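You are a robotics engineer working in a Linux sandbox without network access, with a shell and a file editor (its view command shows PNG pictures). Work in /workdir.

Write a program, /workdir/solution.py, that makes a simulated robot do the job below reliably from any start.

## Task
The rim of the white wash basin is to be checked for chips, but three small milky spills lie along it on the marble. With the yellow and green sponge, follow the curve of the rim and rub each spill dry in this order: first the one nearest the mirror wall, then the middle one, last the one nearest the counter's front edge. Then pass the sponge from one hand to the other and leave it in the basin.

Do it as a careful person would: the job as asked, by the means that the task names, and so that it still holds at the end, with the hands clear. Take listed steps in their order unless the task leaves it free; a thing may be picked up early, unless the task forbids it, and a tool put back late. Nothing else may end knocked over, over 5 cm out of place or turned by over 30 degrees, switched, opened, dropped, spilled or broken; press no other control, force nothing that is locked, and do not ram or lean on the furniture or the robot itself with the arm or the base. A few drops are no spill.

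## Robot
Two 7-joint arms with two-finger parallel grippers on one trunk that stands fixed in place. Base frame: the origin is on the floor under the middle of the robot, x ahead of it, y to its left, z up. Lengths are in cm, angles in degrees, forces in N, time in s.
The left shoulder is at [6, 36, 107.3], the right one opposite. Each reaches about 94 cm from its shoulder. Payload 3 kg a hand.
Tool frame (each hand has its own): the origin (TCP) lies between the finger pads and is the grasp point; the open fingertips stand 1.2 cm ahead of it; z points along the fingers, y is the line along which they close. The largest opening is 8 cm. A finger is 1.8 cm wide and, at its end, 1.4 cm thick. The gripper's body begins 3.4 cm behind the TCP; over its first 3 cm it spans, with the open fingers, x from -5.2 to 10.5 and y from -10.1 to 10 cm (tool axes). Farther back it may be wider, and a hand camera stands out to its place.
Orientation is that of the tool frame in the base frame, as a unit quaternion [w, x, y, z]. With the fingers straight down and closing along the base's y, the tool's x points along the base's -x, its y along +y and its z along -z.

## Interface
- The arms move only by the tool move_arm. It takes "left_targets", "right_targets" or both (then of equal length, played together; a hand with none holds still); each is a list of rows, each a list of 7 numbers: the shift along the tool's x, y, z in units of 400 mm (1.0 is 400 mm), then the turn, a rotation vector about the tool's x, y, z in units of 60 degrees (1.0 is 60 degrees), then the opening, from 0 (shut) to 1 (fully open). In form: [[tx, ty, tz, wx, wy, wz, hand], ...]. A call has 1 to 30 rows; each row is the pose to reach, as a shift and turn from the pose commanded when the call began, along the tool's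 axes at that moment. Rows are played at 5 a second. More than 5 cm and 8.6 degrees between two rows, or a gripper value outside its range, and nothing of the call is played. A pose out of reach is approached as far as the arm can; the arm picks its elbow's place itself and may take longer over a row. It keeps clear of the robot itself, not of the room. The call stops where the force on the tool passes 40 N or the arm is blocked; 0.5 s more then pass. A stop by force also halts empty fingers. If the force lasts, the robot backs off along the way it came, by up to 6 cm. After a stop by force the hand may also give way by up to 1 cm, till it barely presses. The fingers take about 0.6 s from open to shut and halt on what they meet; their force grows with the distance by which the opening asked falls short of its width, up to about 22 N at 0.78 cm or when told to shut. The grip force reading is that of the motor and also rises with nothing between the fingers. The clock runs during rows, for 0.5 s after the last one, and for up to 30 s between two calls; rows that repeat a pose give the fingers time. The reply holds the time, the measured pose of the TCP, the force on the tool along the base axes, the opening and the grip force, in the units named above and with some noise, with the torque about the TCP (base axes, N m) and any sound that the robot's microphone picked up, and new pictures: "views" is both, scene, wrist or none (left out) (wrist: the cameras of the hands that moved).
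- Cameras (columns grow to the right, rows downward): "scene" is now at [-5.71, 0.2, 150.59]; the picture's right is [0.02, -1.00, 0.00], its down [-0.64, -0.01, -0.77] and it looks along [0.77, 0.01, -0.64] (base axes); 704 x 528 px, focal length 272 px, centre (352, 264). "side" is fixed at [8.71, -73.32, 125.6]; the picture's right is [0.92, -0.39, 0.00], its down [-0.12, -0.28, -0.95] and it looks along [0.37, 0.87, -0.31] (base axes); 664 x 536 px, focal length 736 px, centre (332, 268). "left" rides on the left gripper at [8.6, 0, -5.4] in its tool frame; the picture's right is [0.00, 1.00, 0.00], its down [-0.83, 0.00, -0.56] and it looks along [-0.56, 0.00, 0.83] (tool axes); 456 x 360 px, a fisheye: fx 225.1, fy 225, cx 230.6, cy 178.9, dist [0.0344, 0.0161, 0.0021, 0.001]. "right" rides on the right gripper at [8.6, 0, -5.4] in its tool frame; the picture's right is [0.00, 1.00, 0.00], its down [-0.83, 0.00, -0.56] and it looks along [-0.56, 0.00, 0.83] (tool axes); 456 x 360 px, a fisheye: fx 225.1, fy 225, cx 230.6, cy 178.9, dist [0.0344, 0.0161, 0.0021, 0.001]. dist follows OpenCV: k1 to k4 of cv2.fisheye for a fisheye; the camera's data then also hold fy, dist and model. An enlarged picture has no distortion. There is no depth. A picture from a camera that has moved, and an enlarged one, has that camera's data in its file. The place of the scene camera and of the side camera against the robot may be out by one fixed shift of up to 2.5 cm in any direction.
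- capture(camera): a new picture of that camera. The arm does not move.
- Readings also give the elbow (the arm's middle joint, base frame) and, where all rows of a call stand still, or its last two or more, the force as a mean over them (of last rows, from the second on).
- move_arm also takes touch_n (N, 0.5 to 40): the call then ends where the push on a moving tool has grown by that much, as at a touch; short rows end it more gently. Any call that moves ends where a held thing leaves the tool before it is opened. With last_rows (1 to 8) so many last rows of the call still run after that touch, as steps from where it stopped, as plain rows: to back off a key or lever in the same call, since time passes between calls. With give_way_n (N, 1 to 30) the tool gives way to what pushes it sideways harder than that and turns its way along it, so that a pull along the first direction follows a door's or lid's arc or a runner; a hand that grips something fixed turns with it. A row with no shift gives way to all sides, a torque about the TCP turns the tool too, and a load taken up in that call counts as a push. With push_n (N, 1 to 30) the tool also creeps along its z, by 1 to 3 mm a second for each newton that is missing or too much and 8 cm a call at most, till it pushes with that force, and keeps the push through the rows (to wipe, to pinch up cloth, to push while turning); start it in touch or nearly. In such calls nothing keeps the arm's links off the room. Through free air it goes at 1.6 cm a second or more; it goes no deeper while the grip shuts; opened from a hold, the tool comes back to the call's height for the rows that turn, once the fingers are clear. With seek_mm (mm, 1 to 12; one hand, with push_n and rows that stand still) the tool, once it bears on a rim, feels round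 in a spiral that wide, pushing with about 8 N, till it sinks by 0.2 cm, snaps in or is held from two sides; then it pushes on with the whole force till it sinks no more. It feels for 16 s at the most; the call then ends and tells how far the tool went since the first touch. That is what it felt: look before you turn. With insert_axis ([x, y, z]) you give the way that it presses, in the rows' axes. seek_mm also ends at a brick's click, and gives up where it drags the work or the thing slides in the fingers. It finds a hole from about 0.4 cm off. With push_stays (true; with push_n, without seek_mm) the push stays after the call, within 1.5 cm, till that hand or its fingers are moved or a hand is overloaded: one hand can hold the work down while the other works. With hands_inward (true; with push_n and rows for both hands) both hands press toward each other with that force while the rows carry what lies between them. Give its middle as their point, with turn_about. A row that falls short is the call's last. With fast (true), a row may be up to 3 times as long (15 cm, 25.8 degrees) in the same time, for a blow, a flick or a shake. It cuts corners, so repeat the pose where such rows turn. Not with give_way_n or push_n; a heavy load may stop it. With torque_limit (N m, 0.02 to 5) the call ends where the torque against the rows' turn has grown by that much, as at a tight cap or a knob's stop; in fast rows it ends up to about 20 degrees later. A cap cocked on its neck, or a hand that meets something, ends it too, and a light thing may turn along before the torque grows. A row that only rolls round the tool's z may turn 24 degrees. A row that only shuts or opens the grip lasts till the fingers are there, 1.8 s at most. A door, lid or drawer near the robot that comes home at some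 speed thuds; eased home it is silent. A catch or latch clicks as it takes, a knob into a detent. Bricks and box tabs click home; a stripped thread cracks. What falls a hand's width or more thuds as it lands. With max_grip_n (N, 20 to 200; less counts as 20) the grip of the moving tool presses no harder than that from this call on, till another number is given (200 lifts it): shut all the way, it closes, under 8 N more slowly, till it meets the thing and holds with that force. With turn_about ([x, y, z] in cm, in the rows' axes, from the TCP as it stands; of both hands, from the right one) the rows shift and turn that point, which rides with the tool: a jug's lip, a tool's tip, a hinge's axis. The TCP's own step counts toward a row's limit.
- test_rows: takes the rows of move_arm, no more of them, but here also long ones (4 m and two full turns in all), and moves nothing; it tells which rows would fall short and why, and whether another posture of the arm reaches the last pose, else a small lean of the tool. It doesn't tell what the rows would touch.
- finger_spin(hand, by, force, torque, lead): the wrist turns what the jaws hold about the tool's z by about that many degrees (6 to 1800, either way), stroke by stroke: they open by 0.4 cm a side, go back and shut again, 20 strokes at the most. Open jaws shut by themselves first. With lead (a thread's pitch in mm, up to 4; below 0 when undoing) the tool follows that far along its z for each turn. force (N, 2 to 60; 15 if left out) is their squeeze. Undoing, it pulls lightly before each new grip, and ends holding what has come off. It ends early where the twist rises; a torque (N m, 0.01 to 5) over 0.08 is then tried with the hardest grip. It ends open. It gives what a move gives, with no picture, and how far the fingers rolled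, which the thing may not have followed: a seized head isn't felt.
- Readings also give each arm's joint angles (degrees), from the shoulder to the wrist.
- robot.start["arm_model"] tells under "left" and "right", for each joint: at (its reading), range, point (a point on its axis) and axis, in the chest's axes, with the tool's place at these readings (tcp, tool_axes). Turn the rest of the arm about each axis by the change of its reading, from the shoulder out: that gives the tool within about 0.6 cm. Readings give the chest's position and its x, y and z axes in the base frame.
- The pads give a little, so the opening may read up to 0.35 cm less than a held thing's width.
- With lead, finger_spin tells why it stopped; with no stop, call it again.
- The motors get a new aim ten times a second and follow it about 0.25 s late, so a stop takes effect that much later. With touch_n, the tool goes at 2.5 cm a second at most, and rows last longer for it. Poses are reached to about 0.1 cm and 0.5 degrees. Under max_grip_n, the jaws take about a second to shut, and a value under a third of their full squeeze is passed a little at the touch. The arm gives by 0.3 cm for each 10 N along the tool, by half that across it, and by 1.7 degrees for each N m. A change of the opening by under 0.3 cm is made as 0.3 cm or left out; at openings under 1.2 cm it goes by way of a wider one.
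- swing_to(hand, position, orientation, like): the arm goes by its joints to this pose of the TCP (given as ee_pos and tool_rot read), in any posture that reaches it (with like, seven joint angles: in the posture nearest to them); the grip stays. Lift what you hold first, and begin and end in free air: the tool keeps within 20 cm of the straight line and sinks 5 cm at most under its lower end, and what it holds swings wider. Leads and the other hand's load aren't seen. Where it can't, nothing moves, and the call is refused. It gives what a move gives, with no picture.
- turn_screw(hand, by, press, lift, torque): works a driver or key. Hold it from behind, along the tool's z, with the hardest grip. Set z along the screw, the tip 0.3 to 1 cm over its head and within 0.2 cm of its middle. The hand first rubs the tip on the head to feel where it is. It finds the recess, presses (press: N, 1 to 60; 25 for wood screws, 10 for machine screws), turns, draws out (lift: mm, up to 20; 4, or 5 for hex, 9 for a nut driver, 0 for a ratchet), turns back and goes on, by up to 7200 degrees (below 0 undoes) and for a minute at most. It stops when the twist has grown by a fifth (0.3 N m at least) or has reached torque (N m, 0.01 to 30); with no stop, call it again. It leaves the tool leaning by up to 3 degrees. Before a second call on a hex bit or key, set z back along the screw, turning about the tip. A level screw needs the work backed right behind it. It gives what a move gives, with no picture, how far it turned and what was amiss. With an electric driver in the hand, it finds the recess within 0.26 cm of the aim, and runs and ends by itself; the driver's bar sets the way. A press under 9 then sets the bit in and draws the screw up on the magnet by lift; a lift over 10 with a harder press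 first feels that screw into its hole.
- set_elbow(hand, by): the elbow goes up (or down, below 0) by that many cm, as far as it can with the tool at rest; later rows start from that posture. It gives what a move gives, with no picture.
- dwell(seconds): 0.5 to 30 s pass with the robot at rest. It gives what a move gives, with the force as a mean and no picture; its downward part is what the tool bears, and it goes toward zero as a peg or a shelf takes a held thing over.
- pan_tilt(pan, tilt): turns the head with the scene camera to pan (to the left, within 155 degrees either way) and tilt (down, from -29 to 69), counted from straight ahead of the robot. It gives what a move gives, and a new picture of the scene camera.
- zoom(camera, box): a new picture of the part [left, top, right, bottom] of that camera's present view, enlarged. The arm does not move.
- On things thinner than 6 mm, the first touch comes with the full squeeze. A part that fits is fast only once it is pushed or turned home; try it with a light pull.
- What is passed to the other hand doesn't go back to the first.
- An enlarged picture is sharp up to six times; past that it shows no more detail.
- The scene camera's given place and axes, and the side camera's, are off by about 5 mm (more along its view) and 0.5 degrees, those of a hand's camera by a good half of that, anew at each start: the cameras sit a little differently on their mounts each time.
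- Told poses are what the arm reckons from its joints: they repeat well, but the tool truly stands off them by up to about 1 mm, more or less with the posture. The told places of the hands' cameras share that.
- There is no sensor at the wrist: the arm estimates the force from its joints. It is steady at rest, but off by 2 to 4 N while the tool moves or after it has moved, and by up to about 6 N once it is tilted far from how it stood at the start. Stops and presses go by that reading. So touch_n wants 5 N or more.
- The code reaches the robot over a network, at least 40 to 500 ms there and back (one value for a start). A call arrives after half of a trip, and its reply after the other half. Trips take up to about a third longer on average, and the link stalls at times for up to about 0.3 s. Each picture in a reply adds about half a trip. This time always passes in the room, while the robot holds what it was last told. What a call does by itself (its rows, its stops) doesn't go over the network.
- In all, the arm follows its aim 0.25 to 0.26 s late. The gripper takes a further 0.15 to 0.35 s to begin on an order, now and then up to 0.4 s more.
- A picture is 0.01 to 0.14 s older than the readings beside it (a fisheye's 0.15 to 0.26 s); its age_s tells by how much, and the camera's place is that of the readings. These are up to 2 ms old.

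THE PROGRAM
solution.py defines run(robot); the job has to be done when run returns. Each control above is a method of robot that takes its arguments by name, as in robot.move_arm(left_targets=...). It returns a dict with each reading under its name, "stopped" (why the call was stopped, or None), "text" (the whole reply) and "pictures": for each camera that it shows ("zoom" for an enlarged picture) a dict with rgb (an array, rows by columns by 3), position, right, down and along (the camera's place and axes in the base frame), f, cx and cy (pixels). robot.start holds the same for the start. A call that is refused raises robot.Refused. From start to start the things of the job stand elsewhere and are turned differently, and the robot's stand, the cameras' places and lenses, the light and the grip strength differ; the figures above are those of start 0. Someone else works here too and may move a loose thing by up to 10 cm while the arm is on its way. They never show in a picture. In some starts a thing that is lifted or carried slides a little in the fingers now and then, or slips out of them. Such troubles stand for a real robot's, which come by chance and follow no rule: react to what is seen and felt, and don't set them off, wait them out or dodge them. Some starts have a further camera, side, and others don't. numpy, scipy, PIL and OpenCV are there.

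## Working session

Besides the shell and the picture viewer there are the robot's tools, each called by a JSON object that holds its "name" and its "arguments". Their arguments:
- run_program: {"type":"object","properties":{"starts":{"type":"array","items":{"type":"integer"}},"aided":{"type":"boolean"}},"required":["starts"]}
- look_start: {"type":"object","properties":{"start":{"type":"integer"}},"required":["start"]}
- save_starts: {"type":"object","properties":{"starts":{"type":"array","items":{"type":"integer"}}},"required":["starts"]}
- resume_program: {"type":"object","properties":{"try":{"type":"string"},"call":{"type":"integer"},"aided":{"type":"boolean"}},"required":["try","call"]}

Start 0 reads:
time_s: 0.0
left_ee_pos: [55.56, 25.55, 118.4]
left_tool_rot: [-0.001, 0.0, 1.0, 0.001]
left_contact_force: [0.0, 0.0, 0.0]
left_ft_torque: [0.0, 0.0, 0.0]
left_opening: 8.0
left_finger_force: 0.1
left_joint angles: [5.9, -10.1, 5.5, 113.2, 0.9, 76.9, 11.1]
left_elbow: [8.5, 34.88, 139.8]
right_ee_pos: [53.24, -15.14, 113.97]
right_tool_rot: [0.0, 0.0, 1.0, 0.0]
right_contact_force: [0.0, 0.0, 0.0]
right_ft_torque: [0.0, 0.0, 0.0]
right_opening: 8.0
right_finger_force: 0.0
right_joint angles: [17.8, -7.8, 5.8, 117.3, 0.8, 70.5, 23.2]
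right_elbow: [9.4, -34.0, 139.68]
chest position: [0.0, 0.01, 107.31]
chest axes: [[1.0, 0.0, 0.0], [0.0, 1.0, 0.0], [0.0, 0.0, 1.0]]
head pan, tilt: [1.1, 40.0]
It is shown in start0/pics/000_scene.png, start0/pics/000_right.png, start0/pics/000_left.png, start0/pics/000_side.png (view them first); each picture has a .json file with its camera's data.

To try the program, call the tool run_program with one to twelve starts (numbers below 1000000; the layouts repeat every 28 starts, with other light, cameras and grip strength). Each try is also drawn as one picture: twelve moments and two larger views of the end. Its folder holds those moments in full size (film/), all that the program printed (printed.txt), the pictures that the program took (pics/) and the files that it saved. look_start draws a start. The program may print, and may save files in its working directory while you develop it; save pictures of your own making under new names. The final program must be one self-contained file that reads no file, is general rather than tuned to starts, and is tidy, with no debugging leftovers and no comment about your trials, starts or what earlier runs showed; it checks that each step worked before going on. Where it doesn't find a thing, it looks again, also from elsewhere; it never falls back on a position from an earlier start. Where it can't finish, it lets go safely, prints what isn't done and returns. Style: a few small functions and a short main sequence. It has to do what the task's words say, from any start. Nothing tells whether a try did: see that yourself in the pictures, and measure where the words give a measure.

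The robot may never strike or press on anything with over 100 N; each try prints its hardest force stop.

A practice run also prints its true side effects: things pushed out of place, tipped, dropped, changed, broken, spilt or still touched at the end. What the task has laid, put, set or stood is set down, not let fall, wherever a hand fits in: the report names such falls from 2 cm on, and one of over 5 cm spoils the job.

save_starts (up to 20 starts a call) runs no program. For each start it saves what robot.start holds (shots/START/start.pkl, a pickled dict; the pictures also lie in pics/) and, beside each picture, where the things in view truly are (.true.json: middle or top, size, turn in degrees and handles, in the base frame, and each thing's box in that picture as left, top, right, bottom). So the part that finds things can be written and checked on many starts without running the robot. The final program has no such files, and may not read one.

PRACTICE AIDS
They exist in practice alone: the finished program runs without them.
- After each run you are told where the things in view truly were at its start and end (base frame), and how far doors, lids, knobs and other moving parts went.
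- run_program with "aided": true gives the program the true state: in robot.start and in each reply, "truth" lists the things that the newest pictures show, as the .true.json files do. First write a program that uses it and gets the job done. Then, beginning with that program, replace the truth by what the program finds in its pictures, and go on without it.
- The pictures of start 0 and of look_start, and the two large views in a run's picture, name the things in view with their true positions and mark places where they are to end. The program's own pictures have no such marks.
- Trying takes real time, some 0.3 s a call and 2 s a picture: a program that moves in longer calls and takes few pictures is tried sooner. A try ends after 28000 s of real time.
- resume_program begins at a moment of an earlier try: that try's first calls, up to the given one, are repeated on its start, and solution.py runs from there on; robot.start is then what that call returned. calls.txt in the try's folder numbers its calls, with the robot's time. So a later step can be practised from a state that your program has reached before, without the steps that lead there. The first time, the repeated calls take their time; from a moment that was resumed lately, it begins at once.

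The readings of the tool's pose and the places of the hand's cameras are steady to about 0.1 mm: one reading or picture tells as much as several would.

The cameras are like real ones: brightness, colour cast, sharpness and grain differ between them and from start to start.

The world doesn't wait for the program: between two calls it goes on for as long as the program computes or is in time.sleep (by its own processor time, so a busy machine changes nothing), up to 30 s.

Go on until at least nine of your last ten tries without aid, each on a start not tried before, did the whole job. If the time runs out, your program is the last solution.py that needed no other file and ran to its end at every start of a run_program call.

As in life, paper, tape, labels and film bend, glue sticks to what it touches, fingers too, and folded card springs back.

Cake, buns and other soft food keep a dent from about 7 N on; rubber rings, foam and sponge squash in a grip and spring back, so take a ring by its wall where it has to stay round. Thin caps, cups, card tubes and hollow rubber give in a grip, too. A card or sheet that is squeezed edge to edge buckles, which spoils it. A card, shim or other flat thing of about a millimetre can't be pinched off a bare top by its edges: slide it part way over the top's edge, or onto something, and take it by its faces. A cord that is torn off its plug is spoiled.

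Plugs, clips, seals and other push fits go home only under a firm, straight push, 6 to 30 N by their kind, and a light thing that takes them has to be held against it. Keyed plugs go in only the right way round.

```bash
cd /workdir; ls -laR . | head -50; cat start0/pics/*.json; nproc; free -g; python3 -c "import numpy, scipy, cv2, PIL; print(numpy.__version__, scipy.__version__, cv2.__version__, PIL.__version__)"
```

```text
.:
total 16
drwxr-xr-x  4 agent agent 4096 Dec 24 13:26 .
drwxr-xr-x 22 root  root  4096 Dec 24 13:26 ..
drwxr-xr-x  2 agent agent 4096 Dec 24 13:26 pics
drwxr-xr-x  3 agent agent 4096 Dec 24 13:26 start0

./pics:
total 8
drwxr-xr-x 2 agent agent 4096 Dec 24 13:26 .
drwxr-xr-x 4 agent agent 4096 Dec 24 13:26 ..

./start0:
total 12
drwxr-xr-x 3 agent agent 4096 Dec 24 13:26 .
drwxr-xr-x 4 agent agent 4096 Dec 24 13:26 ..
drwxr-xr-x 2 agent agent 4096 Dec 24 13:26 pics

./start0/pics:
total 1716
drwxr-xr-x 2 agent agent   4096 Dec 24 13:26 .
drwxr-xr-x 3 agent agent   4096 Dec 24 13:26 ..
-rw-r--r-- 1 agent agent    263 Jan  1  1970 000_left.json
-rw-r--r-- 1 agent agent 277932 Jan  1  1970 000_left.png
-rw-r--r-- 1 agent agent    269 Jan  1  1970 000_right.json
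-rw-r--r-- 1 agent agent 271651 Jan  1  1970 000_right.png
-rw-r--r-- 1 agent agent    193 Jan  1  1970 000_scene.json
-rw-r--r-- 1 agent agent 586888 Jan  1  1970 000_scene.png
-rw-r--r-- 1 agent agent    195 Jan  1  1970 000_side.json
-rw-r--r-- 1 agent agent 586435 Jan  1  1970 000_side.png
{"position": [46.99, 25.5, 123.8], "right": [-0.0, 1.0, 0.0011], "down": [0.8275, -0.0006, 0.5615], "along": [0.5615, 0.0008, -0.8275], "f": 225.1, "cx": 230.6, "cy": 178.9, "fy": 225.0, "dist": [0.0344, 0.0161, 0.0021, 0.001], "model": "fisheye", "age_s": 0.198}{"position": [44.68, -15.14, 119.39], "right": [0.0004, 1.0, 0.0001], "down": [0.8269, -0.0004, 0.5624], "along": [0.5624, -0.0002, -0.8269], "f": 225.1, "cx": 230.6, "cy": 178.9, "fy": 225.0, "dist": [0.0344, 0.0161, 0.0021, 0.001], "model": "fisheye", "age_s": 0.193}{"position": [-5.71, 0.2, 150.59], "right": [0.0189, -0.9998, 0.0], "down": [-0.6427, -0.0122, -0.766], "along": [0.7659, 0.0145, -0.6428], "f": 272.5, "cx": 352.0, "cy": 264.0, "age_s": 0.031}{"position": [8.71, -73.32, 125.6], "right": [0.9193, -0.3937, 0.0], "down": [-0.1212, -0.2829, -0.9515], "along": [0.3745, 0.8746, -0.3078], "f": 736.3, "cx": 332.0, "cy": 268.0, "age_s": 0.051}2
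               total        used        free      shared  buff/cache   available
Mem:               3           0           3           0           0           3
Swap:              0           0           0
2.3.5 1.16.1 4.12.0 12.3.0
```

View /workdir/start0/pics/000_scene.png

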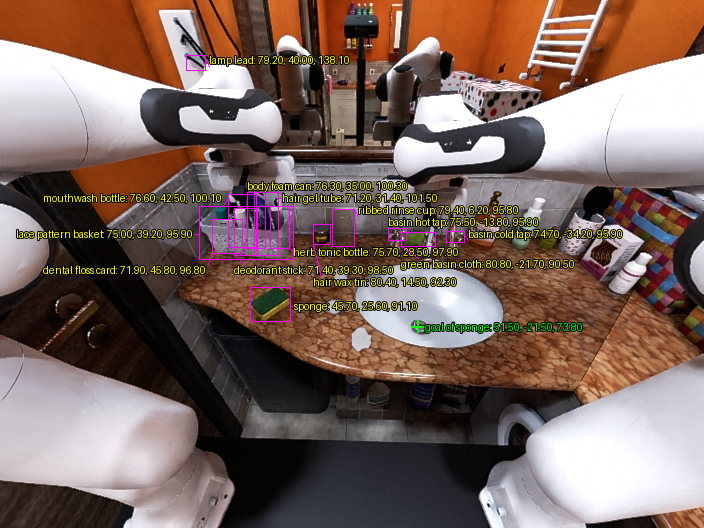

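View /workdir/start0/pics/000_right.png

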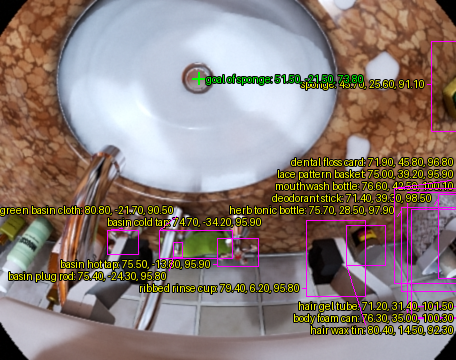

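View /workdir/start0/pics/000_left.png

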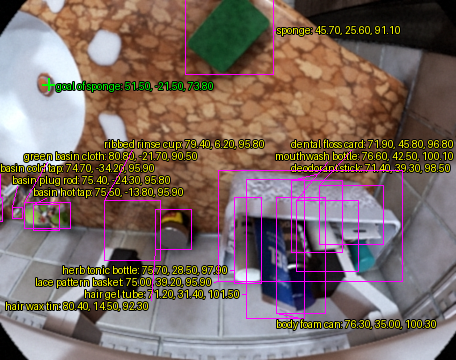

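View /workdir/start0/pics/000_side.png

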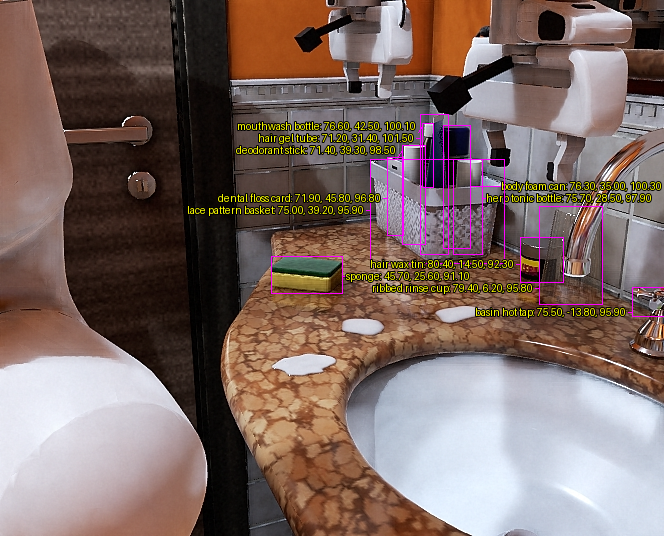

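{"name": "save_starts", "arguments": {"starts": [0,1,2,3,4,5,6,7,8,9,10,11,12,13,14,15,16,17,18,19]}}

```text
shots/0: start.pkl, pics/000_scene.true.json, pics/000_right.true.json, pics/000_left.true.json, pics/000_side.true.json
shots/1: start.pkl, pics/000_scene.true.json, pics/000_right.true.json, pics/000_left.true.json, pics/000_side.true.json
shots/2: start.pkl, pics/000_scene.true.json, pics/000_right.true.json, pics/000_left.true.json, pics/000_side.true.json
shots/3: start.pkl, pics/000_scene.true.json, pics/000_right.true.json, pics/000_left.true.json, pics/000_side.true.json
shots/4: start.pkl, pics/000_scene.true.json, pics/000_right.true.json, pics/000_left.true.json, pics/000_side.true.json
shots/5: start.pkl, pics/000_scene.true.json, pics/000_right.true.json, pics/000_left.true.json, pics/000_side.true.json
shots/6: start.pkl, pics/000_scene.true.json, pics/000_right.true.json, pics/000_left.true.json, pics/000_side.true.json
shots/7: start.pkl, pics/000_scene.true.json, pics/000_right.true.json, pics/000_left.true.json, pics/000_side.true.json
shots/8: start.pkl, pics/000_scene.true.json, pics/000_right.true.json, pics/000_left.true.json, pics/000_side.true.json
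shots/9: start.pkl, pics/000_scene.true.json, pics/000_right.true.json, pics/000_left.true.json, pics/000_side.true.json
shots/10: start.pkl, pics/000_scene.true.json, pics/000_right.true.json, pics/000_left.true.json, pics/000_side.true.json
shots/11: start.pkl, pics/000_scene.true.json, pics/000_right.true.json, pics/000_left.true.json, pics/000_side.true.json
shots/12: start.pkl, pics/000_scene.true.json, pics/000_right.true.json, pics/000_left.true.json, pics/000_side.true.json
shots/13: start.pkl, pics/000_scene.true.json, pics/000_right.true.json, pics/000_left.true.json, pics/000_side.true.json
shots/14: start.pkl, pics/000_scene.true.json, pics/000_right.true.json, pics/000_left.true.json, pics/000_side.true.json
shots/15: start.pkl, pics/000_scene.true.json, pics/000_right.true.json, pics/000_left.true.json, pics/000_side.true.json
shots/16: start.pkl, pics/000_scene.true.json, pics/000_right.true.json, pics/000_left.true.json, pics/000_side.true.json
shots/17: start.pkl, pics/000_scene.true.json, pics/000_right.true.json, pics/000_left.true.json, pics/000_side.true.json
shots/18: start.pkl, pics/000_scene.true.json, pics/000_right.true.json, pics/000_left.true.json, pics/000_side.true.json
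shots/19: start.pkl, pics/000_scene.true.json, pics/000_right.true.json, pics/000_left.true.json, pics/000_side.true.json
```

{"name": "save_starts", "arguments": {"starts": [20,21,22,23,24,25,26,27,28,29,30,31,32,33,34,35,36,37,38,39]}}

```text
shots/20: start.pkl, pics/000_scene.true.json, pics/000_right.true.json, pics/000_left.true.json, pics/000_side.true.json
shots/21: start.pkl, pics/000_scene.true.json, pics/000_right.true.json, pics/000_left.true.json, pics/000_side.true.json
shots/22: start.pkl, pics/000_scene.true.json, pics/000_right.true.json, pics/000_left.true.json, pics/000_side.true.json
shots/23: start.pkl, pics/000_scene.true.json, pics/000_right.true.json, pics/000_left.true.json, pics/000_side.true.json
shots/24: start.pkl, pics/000_scene.true.json, pics/000_right.true.json, pics/000_left.true.json, pics/000_side.true.json
shots/25: start.pkl, pics/000_scene.true.json, pics/000_right.true.json, pics/000_left.true.json, pics/000_side.true.json
shots/26: start.pkl, pics/000_scene.true.json, pics/000_right.true.json, pics/000_left.true.json, pics/000_side.true.json
shots/27: start.pkl, pics/000_scene.true.json, pics/000_right.true.json, pics/000_left.true.json, pics/000_side.true.json
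shots/28: start.pkl, pics/000_scene.true.json, pics/000_right.true.json, pics/000_left.true.json, pics/000_side.true.json
shots/29: start.pkl, pics/000_scene.true.json, pics/000_right.true.json, pics/000_left.true.json, pics/000_side.true.json
shots/30: start.pkl, pics/000_scene.true.json, pics/000_right.true.json, pics/000_left.true.json, pics/000_side.true.json
shots/31: start.pkl, pics/000_scene.true.json, pics/000_right.true.json, pics/000_left.true.json, pics/000_side.true.json
shots/32: start.pkl, pics/000_scene.true.json, pics/000_right.true.json, pics/000_left.true.json, pics/000_side.true.json
shots/33: start.pkl, pics/000_scene.true.json, pics/000_right.true.json, pics/000_left.true.json, pics/000_side.true.json
shots/34: start.pkl, pics/000_scene.true.json, pics/000_right.true.json, pics/000_left.true.json, pics/000_side.true.json
shots/35: start.pkl, pics/000_scene.true.json, pics/000_right.true.json, pics/000_left.true.json, pics/000_side.true.json
shots/36: start.pkl, pics/000_scene.true.json, pics/000_right.true.json, pics/000_left.true.json, pics/000_side.true.json
shots/37: start.pkl, pics/000_scene.true.json, pics/000_right.true.json, pics/000_left.true.json, pics/000_side.true.json
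shots/38: start.pkl, pics/000_scene.true.json, pics/000_right.true.json, pics/000_left.true.json, pics/000_side.true.json
shots/39: start.pkl, pics/000_scene.true.json, pics/000_right.true.json, pics/000_left.true.json, pics/000_side.true.json
```

```bash
cd /workdir; ls shots/0 shots/0/pics; cat shots/0/pics/000_scene.true.json; echo; python3 -c "
import pickle
d=pickle.load(open('shots/0/start.pkl','rb'))
for k,v in d.items():
    if k=='pictures':
        for c,p in v.items(): print(c,{a:(b if a!='rgb' else b.shape) for a,b in p.items()})
    else: print(k,repr(v))
"
```

```text
shots/0:
pics
start.pkl

shots/0/pics:
000_left.json
000_left.png
000_left.true.json
000_right.json
000_right.png
000_right.true.json
000_scene.json
000_scene.png
000_scene.true.json
000_side.json
000_side.png
000_side.true.json
{"time_s": 0.0, "things": [{"name": "sponge", "centre": [45.7, 25.6, 91.1], "corners": [[47.1, 20.4, 91.2], [51.0, 24.9, 89.8], [44.3, 30.8, 89.8], [40.4, 26.3, 89.8]], "top_z": 92.7, "box": [250, 287, 290, 321]}, {"name": "wash basin", "top": [51.5, -21.5, 73.8], "size": [15.7, 19.4], "yaw": -180.0}, {"name": "hair gel tube", "centre": [71.2, 31.4, 101.5], "size": [6.6, 4.6, 23.2], "yaw": -135.0, "tilt": 0, "foot_top_z": [89.9, 113.1], "box": [254, 192, 278, 255]}, {"name": "basin hot tap", "centre": [75.5, -13.8, 95.9], "handles": [[75.5, -13.8, 96.1]], "moves": "turns", "axis": [0.0, 0.0, 1.0], "pivot": [75.5, -13.8, 89.5], "now": 0.0, "shut_open": [0.0, 180.0], "box": [388, 228, 406, 240]}, {"name": "herb tonic bottle", "centre": [75.7, 28.5, 97.9], "size": [4.0, 3.9, 16.0], "yaw": -110.0, "tilt": 0, "foot_top_z": [89.9, 105.9], "box": [270, 206, 289, 248]}, {"name": "deodorant stick", "centre": [71.4, 39.3, 98.5], "size": [3.6, 3.5, 17.2], "yaw": -110.0, "tilt":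 0, "foot_top_z": [89.9, 107.1], "box": [234, 208, 257, 255]}, {"name": "body foam can", "centre": [76.3, 35.0, 100.3], "size": [5.8, 5.7, 20.8], "yaw": -110.0, "tilt": 0, "foot_top_z": [89.9, 110.7], "box": [247, 192, 265, 248]}, {"name": "basin plug rod", "centre": [75.4, -24.3, 95.8], "handles": [[75.4, -24.3, 95.9]], "moves": "slides", "axis": [0.0, 0.0, 1.0], "now": -0.0, "shut_open": [0.0, 2.0]}, {"name": "mouthwash bottle", "centre": [76.6, 42.5, 100.1], "size": [6.8, 4.2, 20.5], "yaw": -100.0, "tilt": 0, "foot_top_z": [89.9, 110.4], "box": [228, 194, 256, 247]}, {"name": "lamp lead", "centre": [79.2, 40.0, 138.1], "corners": [[78.1, 35.0, 133.0], [81.8, 46.0, 138.0], [81.8, 46.0, 147.0], [78.1, 35.0, 133.0]], "top_z": 147.0, "box": [186, 55, 205, 70]}, {"name": "lace pattern basket", "centre": [75.0, 39.2, 95.9], "size": [13.5, 28.5, 12.8], "yaw": 173.0, "tilt": 0, "foot_top_z": [89.5, 102.3], "box": [199, 206, 293, 259]}, {"name": "basin cold tap", "centre": [74.7, -34.2, 95.9], "handles": [[74.7, -34.2, 96.1]], "moves": "turns", "axis": [0.0, 0.0, 1.0], "pivot": [74.7, -34.2, 89.5], "now": 0.0, "shut_open": [0.0, 180.0], "box": [446, 231, 464, 242]}, {"name": "dental floss card", "centre": [71.9, 45.8, 96.8], "size": [7.2, 1.7, 13.8], "yaw": -95.0, "tilt": 0, "foot_top_z": [89.9, 103.7], "box": [212, 219, 242, 253]}, {"name": "green basin cloth", "centre": [80.8, -21.7, 90.5], "corners": [[78.0, -28.9, 91.2], [83.1, -28.7, 91.6], [83.0, -14.7, 90.7], [77.4, -15.5, 91.0]], "top_z": 92.3, "own_corners": [[81.1, -14.8, 89.6], [80.9, -28.1, 89.6], [78.0, -28.9, 91.2], [77.4, -15.5, 91.0]], "lies_open": 0.34, "box": [401, 232, 435, 246]}, {"name": "hair wax tin", "centre": [80.4, 14.5, 92.3], "size": [6.2, 6.0, 5.6], "yaw": -120.0, "tilt": 0, "foot_top_z": [89.5, 95.1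], "box": [313, 224, 330, 244]}, {"name": "ribbed rinse cup", "centre": [79.4, 6.2, 95.8], "size": [8.6, 8.4, 12.5], "yaw": -180.0, "tilt": 180, "foot_top_z": [89.5, 102.0], "box": [332, 209, 354, 246]}]}
stopped None
text 'time_s: 0.0\nleft_ee_pos: [55.56, 25.55, 118.4]\nleft_tool_rot: [-0.001, 0.0, 1.0, 0.001]\nleft_contact_force: [0.0, 0.0, 0.0]\nleft_ft_torque: [0.0, 0.0, 0.0]\nleft_opening: 8.0\nleft_finger_force: 0.1\nleft_joint angles: [5.9, -10.1, 5.5, 113.2, 0.9, 76.9, 11.1]\nleft_elbow: [8.5, 34.88, 139.8]\nright_ee_pos: [53.24, -15.14, 113.97]\nright_tool_rot: [0.0, 0.0, 1.0, 0.0]\nright_contact_force: [0.0, 0.0, 0.0]\nright_ft_torque: [0.0, 0.0, 0.0]\nright_opening: 8.0\nright_finger_force: 0.0\nright_joint angles: [17.8, -7.8, 5.8, 117.3, 0.8, 70.5, 23.2]\nright_elbow: [9.4, -34.0, 139.68]\nchest position: [0.0, 0.01, 107.31]\nchest axes: [[1.0, 0.0, 0.0], [0.0, 1.0, 0.0], [0.0, 0.0, 1.0]]\nhead pan, tilt: [1.1, 40.0]'
time_s 0.0
left_ee_pos [55.56, 25.55, 118.4]
left_tool_rot [-0.001, 0.0, 1.0, 0.001]
left_contact_force [0.0, 0.0, 0.0]
left_ft_torque [0.0, 0.0, 0.0]
left_opening 8.0
left_finger_force 0.1
left_joint angles [5.9, -10.1, 5.5, 113.2, 0.9, 76.9, 11.1]
left_elbow [8.5, 34.88, 139.8]
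right_ee_pos [53.24, -15.14, 113.97]
right_tool_rot [0.0, 0.0, 1.0, 0.0]
right_contact_force [0.0, 0.0, 0.0]
right_ft_torque [0.0, 0.0, 0.0]
right_opening 8.0
right_finger_force 0.0
right_joint angles [17.8, -7.8, 5.8, 117.3, 0.8, 70.5, 23.2]
right_elbow [9.4, -34.0, 139.68]
chest position [0.0, 0.01, 107.31]
chest axes [[1.0, 0.0, 0.0], [0.0, 1.0, 0.0], [0.0, 0.0, 1.0]]
head pan, tilt [1.1, 40.0]
scene {'position': array([ -5.71,   0.2 , 150.59]), 'right': array([ 0.0189, -0.9998,  0.    ]), 'down': array([-0.6427, -0.0122, -0.766 ]), 'along': array([ 0.7659,  0.0145, -0.6428]), 'f': 272.5, 'cx': 352.0, 'cy': 264.0, 'age_s': 0.031, 'rgb': (528, 704, 3)}
right {'position': array([ 44.68, -15.14, 119.39]), 'right': array([4.e-04, 1.e+00, 1.e-04]), 'down': array([ 8.269e-01, -4.000e-04,  5.624e-01]), 'along': array([ 5.624e-01, -2.000e-04, -8.269e-01]), 'f': 225.1, 'cx': 230.6, 'cy': 178.9, 'fy': 225.0, 'dist': array([0.0344, 0.0161, 0.0021, 0.001 ]), 'model': 'fisheye', 'age_s': 0.193, 'rgb': (360, 456, 3)}
left {'position': array([ 46.99,  25.5 , 123.8 ]), 'right': array([-0.    ,  1.    ,  0.0011]), 'down': array([ 8.275e-01, -6.000e-04,  5.615e-01]), 'along': array([ 5.615e-01,  8.000e-04, -8.275e-01]), 'f': 225.1, 'cx': 230.6, 'cy': 178.9, 'fy': 225.0, 'dist': array([0.0344, 0.0161, 0.0021, 0.001 ]), 'model': 'fisheye', 'age_s': 0.198, 'rgb': (360, 456, 3)}
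side {'position': array([  8.71, -73.32, 125.6 ]), 'right': array([ 0.9193, -0.3937,  0.    ]), 'down': array([-0.1212, -0.2829, -0.9515]), 'along': array([ 0.3745,  0.8746, -0.3078]), 'f': 736.3, 'cx': 332.0, 'cy': 268.0, 'age_s': 0.051, 'rgb': (536, 664, 3)}
arm_model {'left': {'at': [5.94, -10.06, 5.51, 113.2, 0.94, 76.89, 11.12], 'range': [[-164.0, 164.0], [-99.0, 99.0], [-164.0, 164.0], [6.0, 174.0], [-164.0, 164.0], [-33.0, 179.0], [-209.0, 119.0]], 'point': [[6.0, 36.0, 0.0], [6.0, 36.0, 0.0], [0.51, 36.57, 31.11], [8.47, 34.95, 32.55], [46.97, 27.22, 31.82], [46.97, 27.22, 31.82], [55.59, 25.53, 21.11]], 'axis': [[0.0, 0.0, -1.0], [0.1035, 0.9946, 0.0], [0.1738, -0.0181, -0.9846], [0.197, 0.9803, 0.0168], [-0.9553, 0.1881, 0.2281], [0.1933, 0.9811, 0.0007], [0.0011, -0.001, 1.0]], 'slides': [False, False, False, False, False, False, False], 'tcp': [55.58, 25.54, 11.11], 'tool_axes': [[-1.0, 0.0004, 0.0011], [0.0004, 1.0, 0.001], [-0.0011, 0.001, -1.0]]}, 'right': {'at': [17.76, -7.83, 5.77, 117.32, 0.84, 70.48, 23.23], 'range': [[-164.0, 164.0], [-99.0, 99.0], [-164.0, 164.0], [6.0, 174.0], [-164.0, 164.0], [-33.0, 179.0], [-209.0, 119.0]], 'point': [[6.0, -36.0, 0.0], [6.0, -36.0, 0.0], [1.9, -37.31, 31.31], [9.39, -34.04, 32.42], [45.15, -18.59, 27.36], [45.15, -18.59, 27.36], [53.23, -15.13, 16.66]], 'axis': [[0.0, 0.0, 1.0], [-0.305, 0.9524, 0.0], [-0.1297, -0.0416, 0.9907], [-0.3982, 0.9172, -0.0137], [0.8663, 0.3712, -0.3343], [-0.3938, 0.9192, 0.0001], [-0.0001, 0.0001, -1.0]], 'slides': [False, False, False, False, False, False, False], 'tcp': [53.23, -15.13, 6.66], 'tool_axes': [[-1.0, 0.0007, 0.0001], [0.0007, 1.0, 0.0001], [-0.0001, 0.0001, -1.0]]}}
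```

```bash
cd /workdir; mkdir -p dev; cat > dev/summ.py <<'E'
import pickle, json, glob
for s in range(40):
    d=pickle.load(open(f'shots/{s}/start.pkl','rb'))
    T={}
    for f in glob.glob(f'shots/{s}/pics/*.true.json'):
        for t in json.load(open(f))['things']: T[t['name']]=t
    sp=T.get('sponge',{}); b=T.get('wash basin',{})
    print(s, list(d['pictures']), 'L',d['left_ee_pos'],'R',d['right_ee_pos'], d['head pan, tilt'], d['chest position'])
    print('    sp',sp.get('centre'),sp.get('top_z'),sp.get('corners'),'basin',b.get('top'),b.get('size'),b.get('yaw'), 'tap',T.get('basin hot tap',{}).get('pivot'),T.get('basin cold tap',{}).get('pivot'))
E
python3 dev/summ.py
cat > dev/mont.py <<'E'
import sys, cv2, numpy as np
def mont(files, out, cols, scale=1.0, labels=None):
    ims=[cv2.imread(f) if isinstance(f,str) else f for f in files]
    h=max(i.shape[0] for i in ims); w=max(i.shape[1] for i in ims)
    rows=(len(ims)+cols-1)//cols
    M=np.zeros((rows*h,cols*w,3),np.uint8)
    for k,i in enumerate(ims):
        i=i.copy()
        if labels: cv2.putText(i,str(labels[k]),(5,20),0,0.7,(0,255,0),2)
        M[k//cols*h:k//cols*h+i.shape[0],k%cols*w:k%cols*w+i.shape[1]]=i
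    if scale!=1: M=cv2.resize(M,None,fx=scale,fy=scale,interpolation=cv2.INTER_AREA if scale<1 else cv2.INTER_CUBIC)
    cv2.imwrite(out,M)
E
python3 -c "
import sys; sys.path.insert(0,'dev')
from mont import *
ims=[cv2.imread(f'shots/{s}/pics/000_scene.png')[130:430,130:630] for s in range(28)]
mont(ims[:12],'dev/m1.png',3,1,list(range(12)))
mont(ims[12:28],'dev/m2.png',4,1,list(range(12,28)))
"
```

```text
0 ['scene', 'right', 'left', 'side'] L [55.56, 25.55, 118.4] R [53.24, -15.14, 113.97] [1.1, 40.0] [0.0, 0.01, 107.31]
    sp [45.7, 25.6, 91.1] 92.7 [[47.1, 20.4, 91.2], [51.0, 24.9, 89.8], [44.3, 30.8, 89.8], [40.4, 26.3, 89.8]] basin [51.5, -21.5, 73.8] [15.7, 19.4] -180.0 tap [75.5, -13.8, 89.5] [74.7, -34.2, 89.5]
1 ['scene', 'right', 'left', 'side'] L [57.13, 32.25, 114.51] R [49.89, -17.23, 120.64] [-2.9, 44.3] [-0.0, -0.0, 107.28]
    sp [48.4, 24.6, 91.1] 92.7 [[48.7, 19.2, 91.2], [53.5, 22.8, 89.8], [48.1, 30.0, 89.8], [43.3, 26.4, 89.8]] basin [56.5, -21.5, 73.8] [15.7, 19.4] 180.0 tap [80.5, -13.8, 89.5] None
2 ['scene', 'right', 'left', 'side'] L [57.2, 33.36, 118.47] R [57.75, -28.69, 110.69] [6.8, 43.4] [-0.02, -0.01, 107.29]
    sp [50.1, 18.1, 91.1] 92.7 [[45.7, 15.0, 89.8], [54.6, 15.2, 89.8], [54.5, 21.2, 89.8], [45.6, 21.0, 91.2]] basin [61.5, -21.5, 73.8] [15.7, 19.4] -180.0 tap [85.5, -13.8, 89.5] [84.7, -34.2, 89.5]
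3 ['scene', 'right', 'left', 'side'] L [45.58, 27.5, 113.73] R [50.38, -17.0, 113.58] [3.9, 40.8] [-0.03, 0.01, 107.3]
    sp [52.8, 24.4, 91.1] 92.7 [[50.9, 19.3, 89.8], [56.7, 20.7, 89.8], [54.7, 29.4, 91.2], [48.9, 28.1, 89.8]] basin [56.5, -21.5, 73.8] [15.7, 19.4] 180.0 tap [80.5, -13.8, 89.5] [79.7, -34.2, 89.5]
4 ['scene', 'right', 'left', 'side'] L [54.09, 17.38, 118.65] R [46.94, -27.05, 116.58] [-17.7, 56.5] [0.0, -0.01, 107.31]
    sp [64.5, 16.7, 91.1] 92.7 [[62.2, 11.8, 92.4], [68.1, 12.7, 89.8], [66.8, 21.5, 89.8], [60.9, 20.7, 91.2]] basin [56.5, -26.5, 73.8] [15.7, 19.4] 180.0 tap [80.5, -18.8, 89.5] [79.7, -39.2, 89.5]
5 ['scene', 'right', 'left', 'side'] L [36.05, 41.69, 111.95] R [48.4, 3.18, 116.94] [35.6, 37.0] [0.02, -0.0, 107.29]
    sp [27.5, 53.5, 91.1] 92.7 [[27.5, 48.1, 89.8], [32.5, 55.6, 89.8], [27.5, 58.9, 91.2], [22.5, 51.5, 92.4]] basin [62.2, 24.8, 73.8] [15.7, 19.4] -135.0 tap [73.7, 47.2, 89.5] None
6 ['scene', 'right', 'left', 'side'] L [52.64, 29.76, 111.37] R [63.33, -25.35, 118.1] [-6.8, 32.4] [0.01, -0.01, 107.3]
    sp [69.4, 19.4, 91.1] 92.7 [[69.6, 14.0, 92.4], [74.4, 17.4, 89.8], [69.3, 24.8, 89.8], [64.4, 21.3, 91.2]] basin [61.5, -21.5, 73.8] [15.7, 19.4] 180.0 tap [85.5, -13.8, 89.5] [84.7, -34.2, 89.5]
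7 ['scene', 'right', 'left', 'side'] L [56.94, 28.86, 115.66] R [47.0, -21.93, 111.88] [14.0, 52.3] [-0.0, -0.0, 107.3]
    sp [69.7, 26.0, 91.1] 92.7 [[74.0, 22.7, 89.8], [74.4, 28.7, 89.8], [65.4, 29.3, 92.4], [65.0, 23.3, 89.8]] basin [61.5, -21.5, 73.8] [15.7, 19.4] -180.0 tap [85.5, -13.8, 89.5] [84.7, -34.2, 89.5]
8 ['scene', 'right', 'left', 'side'] L [60.19, 34.88, 117.27] R [56.28, -18.03, 116.58] [-12.1, 53.0] [-0.01, -0.01, 107.31]
    sp [63.6, 17.8, 91.1] 92.7 [[66.6, 13.3, 89.8], [68.9, 18.8, 89.8], [60.7, 22.3, 91.2], [58.3, 16.8, 89.8]] basin [56.5, -21.5, 73.8] [15.7, 19.4] 180.0 tap [80.5, -13.8, 89.5] [79.7, -34.2, 89.5]
9 ['scene', 'right', 'left', 'side'] L [60.07, 27.86, 112.15] R [51.12, -18.48, 110.29] [-12.3, 50.2] [-0.0, -0.01, 107.32]
    sp [53.2, 24.0, 91.1] 92.7 [[52.2, 18.7, 89.8], [58.5, 25.1, 89.8], [54.2, 29.3, 89.8], [47.9, 22.9, 91.2]] basin [56.5, -21.5, 73.8] [15.7, 19.4] 180.0 tap [80.5, -13.8, 89.5] [79.7, -34.2, 89.5]
10 ['scene', 'right', 'left', 'side'] L [49.92, 16.75, 116.95] R [48.83, -25.52, 118.22] [-2.2, 42.5] [-0.01, -0.01, 107.29]
    sp [62.7, 21.0, 91.1] 92.7 [[60.5, 16.1, 91.2], [68.1, 20.9, 92.4], [64.9, 25.9, 89.8], [57.3, 21.1, 89.8]] basin [56.5, -26.5, 73.8] [15.7, 19.4] -180.0 tap [80.5, -18.8, 89.5] [79.7, -39.2, 89.5]
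11 ['scene', 'right', 'left', 'side'] L [54.88, 29.61, 111.03] R [58.94, -24.79, 113.23] [0.7, 53.2] [0.0, 0.06, 107.29]
    sp [59.3, 24.6, 91.1] 92.7 [[61.1, 19.5, 89.8], [64.7, 24.3, 91.2], [57.6, 29.7, 92.4], [53.9, 24.9, 91.2]] basin [56.5, -21.5, 73.8] [15.7, 19.4] 180.0 tap [80.5, -13.8, 89.5] [79.7, -34.2, 89.5]
12 ['scene', 'right', 'left', 'side'] L [55.49, 26.35, 119.31] R [51.71, -18.8, 120.94] [5.9, 52.8] [-0.0, -0.01, 107.3]
    sp [48.7, 27.0, 91.1] 92.7 [[52.3, 23.0, 89.8], [53.8, 28.8, 89.8], [45.1, 31.0, 91.2], [43.6, 25.2, 89.8]] basin [51.5, -21.5, 73.8] [15.7, 19.4] 180.0 tap [75.5, -13.8, 89.5] [74.7, -34.2, 89.5]
13 ['scene', 'right', 'left', 'side'] L [49.5, 19.43, 120.09] R [54.41, -17.59, 114.9] [8.3, 38.6] [-0.01, -0.02, 107.31]
    sp [50.8, 24.6, 91.1] 92.7 [[54.8, 21.0, 89.8], [55.6, 27.0, 89.8], [46.8, 28.2, 91.2], [46.0, 22.2, 89.8]] basin [56.5, -21.5, 73.8] [15.7, 19.4] -180.0 tap [80.5, -13.8, 89.5] [79.7, -34.2, 89.5]
14 ['scene', 'right', 'left', 'side'] L [49.05, 22.05, 113.15] R [45.63, -16.49, 114.96] [6.2, 38.9] [0.01, -0.02, 107.28]
    sp [52.1, 23.8, 91.1] 92.7 [[48.8, 19.5, 89.8], [57.3, 22.3, 92.4], [55.4, 28.0, 89.8], [46.9, 25.2, 89.8]] basin [56.5, -21.5, 73.8] [15.7, 19.4] 180.0 tap [80.5, -13.8, 89.5] [79.7, -34.2, 89.5]
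15 ['scene', 'right', 'left', 'side'] L [46.78, 26.75, 118.92] R [52.44, -21.96, 113.53] [8.6, 37.1] [-0.01, 0.0, 107.28]
    sp [63.4, 18.6, 91.1] 92.7 [[64.4, 13.3, 89.8], [68.7, 17.4, 91.2], [62.5, 23.9, 92.4], [58.1, 19.7, 89.8]] basin [56.5, -21.5, 73.8] [15.7, 19.4] 180.0 tap [80.5, -13.8, 89.5] [79.7, -34.2, 89.5]
16 ['scene', 'right', 'left', 'side'] L [52.9, 22.97, 117.13] R [46.83, -12.58, 115.87] [-11.9, 55.9] [0.0, -0.0, 107.3]
    sp [55.0, 20.9, 91.1] 92.7 [[53.1, 15.9, 89.8], [58.9, 17.2, 89.8], [56.9, 25.9, 91.2], [51.1, 24.6, 89.8]] basin [56.5, -21.5, 73.8] [15.7, 19.4] -180.0 tap [80.5, -13.8, 89.5] [79.7, -34.2, 89.5]
17 ['scene', 'right', 'left', 'side'] L [60.85, 25.31, 117.37] R [56.58, -22.92, 121.04] [-10.3, 50.5] [0.01, -0.01, 107.31]
    sp [47.2, 22.2, 91.1] 92.7 [[48.5, 17.0, 91.2], [52.5, 21.4, 89.8], [45.9, 27.4, 89.8], [41.9, 22.9, 89.8]] basin [51.5, -21.5, 73.8] [15.7, 19.4] 180.0 tap [75.5, -13.8, 89.5] [74.7, -34.2, 89.5]
18 ['scene', 'right', 'left', 'side'] L [56.01, 26.36, 113.69] R [51.91, -21.48, 119.5] [-7.7, 37.4] [0.02, -0.0, 107.29]
    sp [51.0, 22.8, 91.1] 92.7 [[53.7, 18.1, 89.8], [56.4, 23.4, 89.8], [48.4, 27.5, 91.2], [45.7, 22.1, 89.8]] basin [56.5, -26.5, 73.8] [15.7, 19.4] 180.0 tap [80.5, -18.8, 89.5] [79.7, -39.2, 89.5]
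19 ['scene', 'right', 'left', 'side'] L [47.47, 20.74, 112.26] R [44.3, -19.57, 116.65] [-5.6, 55.3] [0.01, 0.01, 107.31]
    sp [52.5, 22.8, 91.1] 92.7 [[50.5, 17.8, 89.8], [57.9, 22.8, 91.2], [54.5, 27.8, 89.8], [47.1, 22.7, 89.8]] basin [56.5, -21.5, 73.8] [15.7, 19.4] 180.0 tap [80.5, -13.8, 89.5] [79.7, -34.2, 89.5]
20 ['scene', 'right', 'left', 'side'] L [50.04, 21.95, 118.53] R [60.28, -26.24, 115.89] [-3.1, 51.1] [0.01, 0.02, 107.31]
    sp [58.1, 13.1, 91.1] 92.7 [[55.6, 8.3, 89.8], [63.5, 12.5, 91.2], [60.7, 17.8, 89.8], [52.7, 13.6, 89.8]] basin [61.5, -26.5, 73.8] [15.7, 19.4] 180.0 tap [85.5, -18.8, 89.5] [84.7, -39.2, 89.5]
21 ['scene', 'right', 'left', 'side'] L [49.05, 17.65, 120.45] R [47.32, -26.3, 112.53] [3.0, 36.6] [-0.0, 0.0, 107.29]
    sp [57.3, 17.8, 91.1] 92.7 [[59.7, 13.0, 89.8], [60.8, 21.9, 89.8], [54.9, 22.6, 91.2], [53.8, 13.7, 92.4]] basin [56.5, -26.5, 73.8] [15.7, 19.4] 180.0 tap [80.5, -18.8, 89.5] [79.7, -39.2, 89.5]
22 ['scene', 'right', 'left', 'side'] L [62.31, 28.2, 113.53] R [58.09, -31.98, 120.82] [-2.9, 51.1] [0.01, 0.01, 107.31]
    sp [51.4, 19.0, 91.1] 92.7 [[47.5, 15.2, 89.8], [56.3, 16.8, 91.2], [55.3, 22.7, 89.8], [46.5, 21.1, 89.8]] basin [61.5, -26.5, 73.8] [15.7, 19.4] 180.0 tap [85.5, -18.8, 89.5] [84.7, -39.2, 89.5]
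23 ['scene', 'right', 'left', 'side'] L [49.06, 15.2, 120.98] R [47.93, -20.19, 114.54] [3.5, 41.7] [-0.02, 0.01, 107.3]
    sp [51.7, 18.8, 91.1] 92.7 [[51.2, 13.4, 89.8], [56.9, 20.3, 89.8], [52.2, 24.1, 91.2], [46.5, 17.2, 92.4]] basin [56.5, -26.5, 73.8] [15.7, 19.4] 180.0 tap [80.5, -18.8, 89.5] [79.7, -39.2, 89.5]
24 ['scene', 'right', 'left', 'side'] L [54.6, 29.42, 118.2] R [60.06, -16.16, 120.96] [9.8, 34.4] [-0.01, 0.02, 107.31]
    sp [52.9, 21.7, 91.1] 92.7 [[49.7, 17.3, 91.2], [58.1, 20.4, 89.8], [56.1, 26.0, 91.2], [47.7, 23.0, 92.4]] basin [61.5, -21.5, 73.8] [15.7, 19.4] 180.0 tap [85.5, -13.8, 89.5] [84.7, -34.2, 89.5]
25 ['scene', 'right', 'left', 'side'] L [48.81, 17.45, 112.17] R [52.19, -19.03, 119.3] [-6.8, 38.3] [-0.0, -0.0, 107.29]
    sp [54.7, 21.2, 91.1] 92.7 [[52.2, 16.4, 91.2], [58.2, 17.1, 89.8], [57.2, 26.0, 89.8], [51.2, 25.3, 89.8]] basin [56.5, -26.5, 73.8] [15.7, 19.4] 180.0 tap [80.5, -18.8, 89.5] [79.7, -39.2, 89.5]
26 ['scene', 'right', 'left', 'side'] L [58.57, 20.25, 114.75] R [57.88, -21.99, 121.23] [-1.9, 47.9] [0.0, -0.0, 107.29]
    sp [62.8, 21.7, 91.1] 92.7 [[60.7, 16.7, 89.8], [68.2, 21.6, 89.8], [64.9, 26.6, 89.8], [57.4, 21.8, 91.2]] basin [56.5, -26.5, 73.8] [15.7, 19.4] 180.0 tap [80.5, -18.8, 89.5] [79.7, -39.2, 89.5]
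27 ['scene', 'right', 'left', 'side'] L [63.8, 19.42, 113.37] R [48.54, -19.29, 115.87] [-5.0, 39.3] [-0.0, 0.01, 107.31]
    sp [64.3, 12.6, 91.1] 92.7 [[61.3, 8.1, 91.2], [69.6, 11.5, 92.4], [67.3, 17.1, 91.2], [59.0, 13.6, 89.8]] basin [56.5, -26.5, 73.8] [15.7, 19.4] 180.0 tap [80.5, -18.8, 89.5] [79.7, -39.2, 89.5]
28 ['scene', 'right', 'left', 'side'] L [47.35, 23.72, 115.19] R [46.06, -15.32, 114.68] [-5.4, 42.4] [-0.01, -0.0, 107.3]
    sp [45.7, 25.6, 91.1] 92.7 [[47.1, 20.4, 91.2], [51.0, 24.9, 89.8], [44.3, 30.8, 89.8], [40.4, 26.3, 89.8]] basin [51.5, -21.5, 73.8] [15.7, 19.4] -180.0 tap [75.5, -13.8, 89.5] [74.7, -34.2, 89.5]
29 ['scene', 'right', 'left', 'side'] L [46.81, 24.64, 112.47] R [51.0, -23.91, 116.83] [1.3, 47.5] [0.02, 0.01, 107.31]
    sp [48.4, 24.6, 91.1] 92.7 [[48.7, 19.2, 91.2], [53.5, 22.8, 89.8], [48.1, 30.0, 89.8], [43.3, 26.4, 89.8]] basin [56.5, -21.5, 73.8] [15.7, 19.4] 180.0 tap [80.5, -13.8, 89.5] [79.7, -34.2, 89.5]
30 ['scene', 'right', 'left', 'side'] L [51.57, 20.66, 113.95] R [55.66, -20.97, 115.26] [-10.4, 51.1] [0.0, -0.0, 107.31]
    sp [50.1, 18.1, 91.1] 92.7 [[45.7, 15.0, 89.8], [54.6, 15.2, 89.8], [54.5, 21.1, 89.8], [45.6, 21.0, 91.2]] basin [61.5, -21.5, 73.8] [15.7, 19.4] 180.0 tap [85.5, -13.8, 89.5] [84.7, -34.2, 89.5]
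31 ['scene', 'right', 'left', 'side'] L [58.9, 30.84, 111.25] R [45.99, -15.46, 112.07] [-4.3, 42.3] [-0.02, 0.01, 107.31]
    sp [52.8, 24.4, 91.1] 92.7 [[50.9, 19.3, 89.8], [56.7, 20.7, 89.8], [54.7, 29.4, 91.2], [48.9, 28.1, 89.8]] basin [56.5, -21.5, 73.8] [15.7, 19.4] 180.0 tap [80.5, -13.8, 89.5] None
32 ['scene', 'right', 'left', 'side'] L [54.65, 15.01, 116.24] R [58.05, -27.1, 114.33] [-12.3, 47.9] [0.05, -0.15, 107.3]
    sp [64.5, 16.7, 91.1] 92.7 [[62.2, 11.8, 92.4], [68.1, 12.7, 89.8], [66.8, 21.5, 89.8], [60.9, 20.7, 91.2]] basin [56.5, -26.5, 73.8] [15.7, 19.4] 180.0 tap [80.5, -18.8, 89.5] [79.7, -39.2, 89.5]
33 ['scene', 'right', 'left', 'side'] L [32.47, 45.42, 120.76] R [53.34, 0.85, 117.95] [19.7, 44.2] [0.02, 0.0, 107.31]
    sp [27.5, 53.5, 91.1] 92.7 [[27.5, 48.1, 89.8], [32.5, 55.6, 89.8], [27.5, 58.9, 91.2], [22.5, 51.5, 92.4]] basin [62.2, 24.8, 73.8] [15.7, 19.4] -135.0 tap None None
34 ['scene', 'right', 'left', 'side'] L [45.97, 24.3, 113.04] R [59.4, -29.84, 115.98] [-9.1, 55.0] [-0.02, -0.0, 107.3]
    sp [69.4, 19.4, 91.1] 92.7 [[69.6, 14.0, 92.4], [74.4, 17.4, 89.8], [69.3, 24.8, 89.8], [64.4, 21.3, 91.2]] basin [61.5, -21.5, 73.8] [15.7, 19.4] 180.0 tap [85.5, -13.8, 89.5] [84.7, -34.2, 89.5]
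35 ['scene', 'right', 'left', 'side'] L [54.6, 30.95, 120.07] R [49.08, -15.88, 120.04] [1.4, 33.6] [0.0, -0.0, 107.3]
    sp [69.7, 26.0, 91.1] 92.7 [[74.0, 22.7, 89.8], [74.4, 28.7, 89.8], [65.4, 29.2, 92.4], [65.1, 23.3, 89.8]] basin [61.5, -21.5, 73.8] [15.7, 19.4] 180.0 tap [85.5, -13.8, 89.5] None
36 ['scene', 'right', 'left', 'side'] L [58.55, 30.16, 120.5] R [64.13, -18.84, 121.09] [4.2, 35.8] [-0.0, 0.01, 107.3]
    sp [63.6, 17.8, 91.1] 92.7 [[66.6, 13.3, 89.8], [68.9, 18.8, 89.8], [60.7, 22.3, 91.2], [58.3, 16.8, 89.8]] basin [56.5, -21.5, 73.8] [15.7, 19.4] 180.0 tap [80.5, -13.8, 89.5] [79.7, -34.2, 89.5]
37 ['scene', 'right', 'left', 'side'] L [49.66, 30.26, 120.8] R [50.48, -24.09, 119.69] [-5.8, 54.5] [-0.01, -0.01, 107.3]
    sp [53.2, 24.0, 91.1] 92.7 [[52.2, 18.7, 89.8], [58.5, 25.1, 89.8], [54.2, 29.3, 89.8], [47.9, 22.9, 91.2]] basin [56.5, -21.5, 73.8] [15.7, 19.4] 180.0 tap [80.5, -13.8, 89.5] [79.7, -34.2, 89.5]
38 ['scene', 'right', 'left', 'side'] L [55.24, 20.31, 111.06] R [49.0, -18.59, 118.73] [-12.9, 55.8] [-0.01, 0.01, 107.32]
    sp [62.7, 21.0, 91.1] 92.7 [[60.5, 16.0, 91.2], [68.1, 20.8, 92.4], [64.9, 25.9, 89.8], [57.3, 21.1, 89.8]] basin [56.5, -26.5, 73.8] [15.7, 19.4] 180.0 tap [80.5, -18.8, 89.5] [79.7, -39.2, 89.5]
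39 ['scene', 'right', 'left', 'side'] L [55.52, 26.29, 118.4] R [50.98, -18.18, 115.65] [0.1, 56.3] [0.02, 0.02, 107.31]
    sp [59.3, 24.6, 91.1] 92.7 [[61.1, 19.5, 89.8], [64.7, 24.3, 91.2], [57.6, 29.7, 92.4], [53.9, 24.9, 91.2]] basin [56.5, -21.5, 73.8] [15.7, 19.4] 180.0 tap [80.5, -13.8, 89.5] [79.7, -34.2, 89.5]
```

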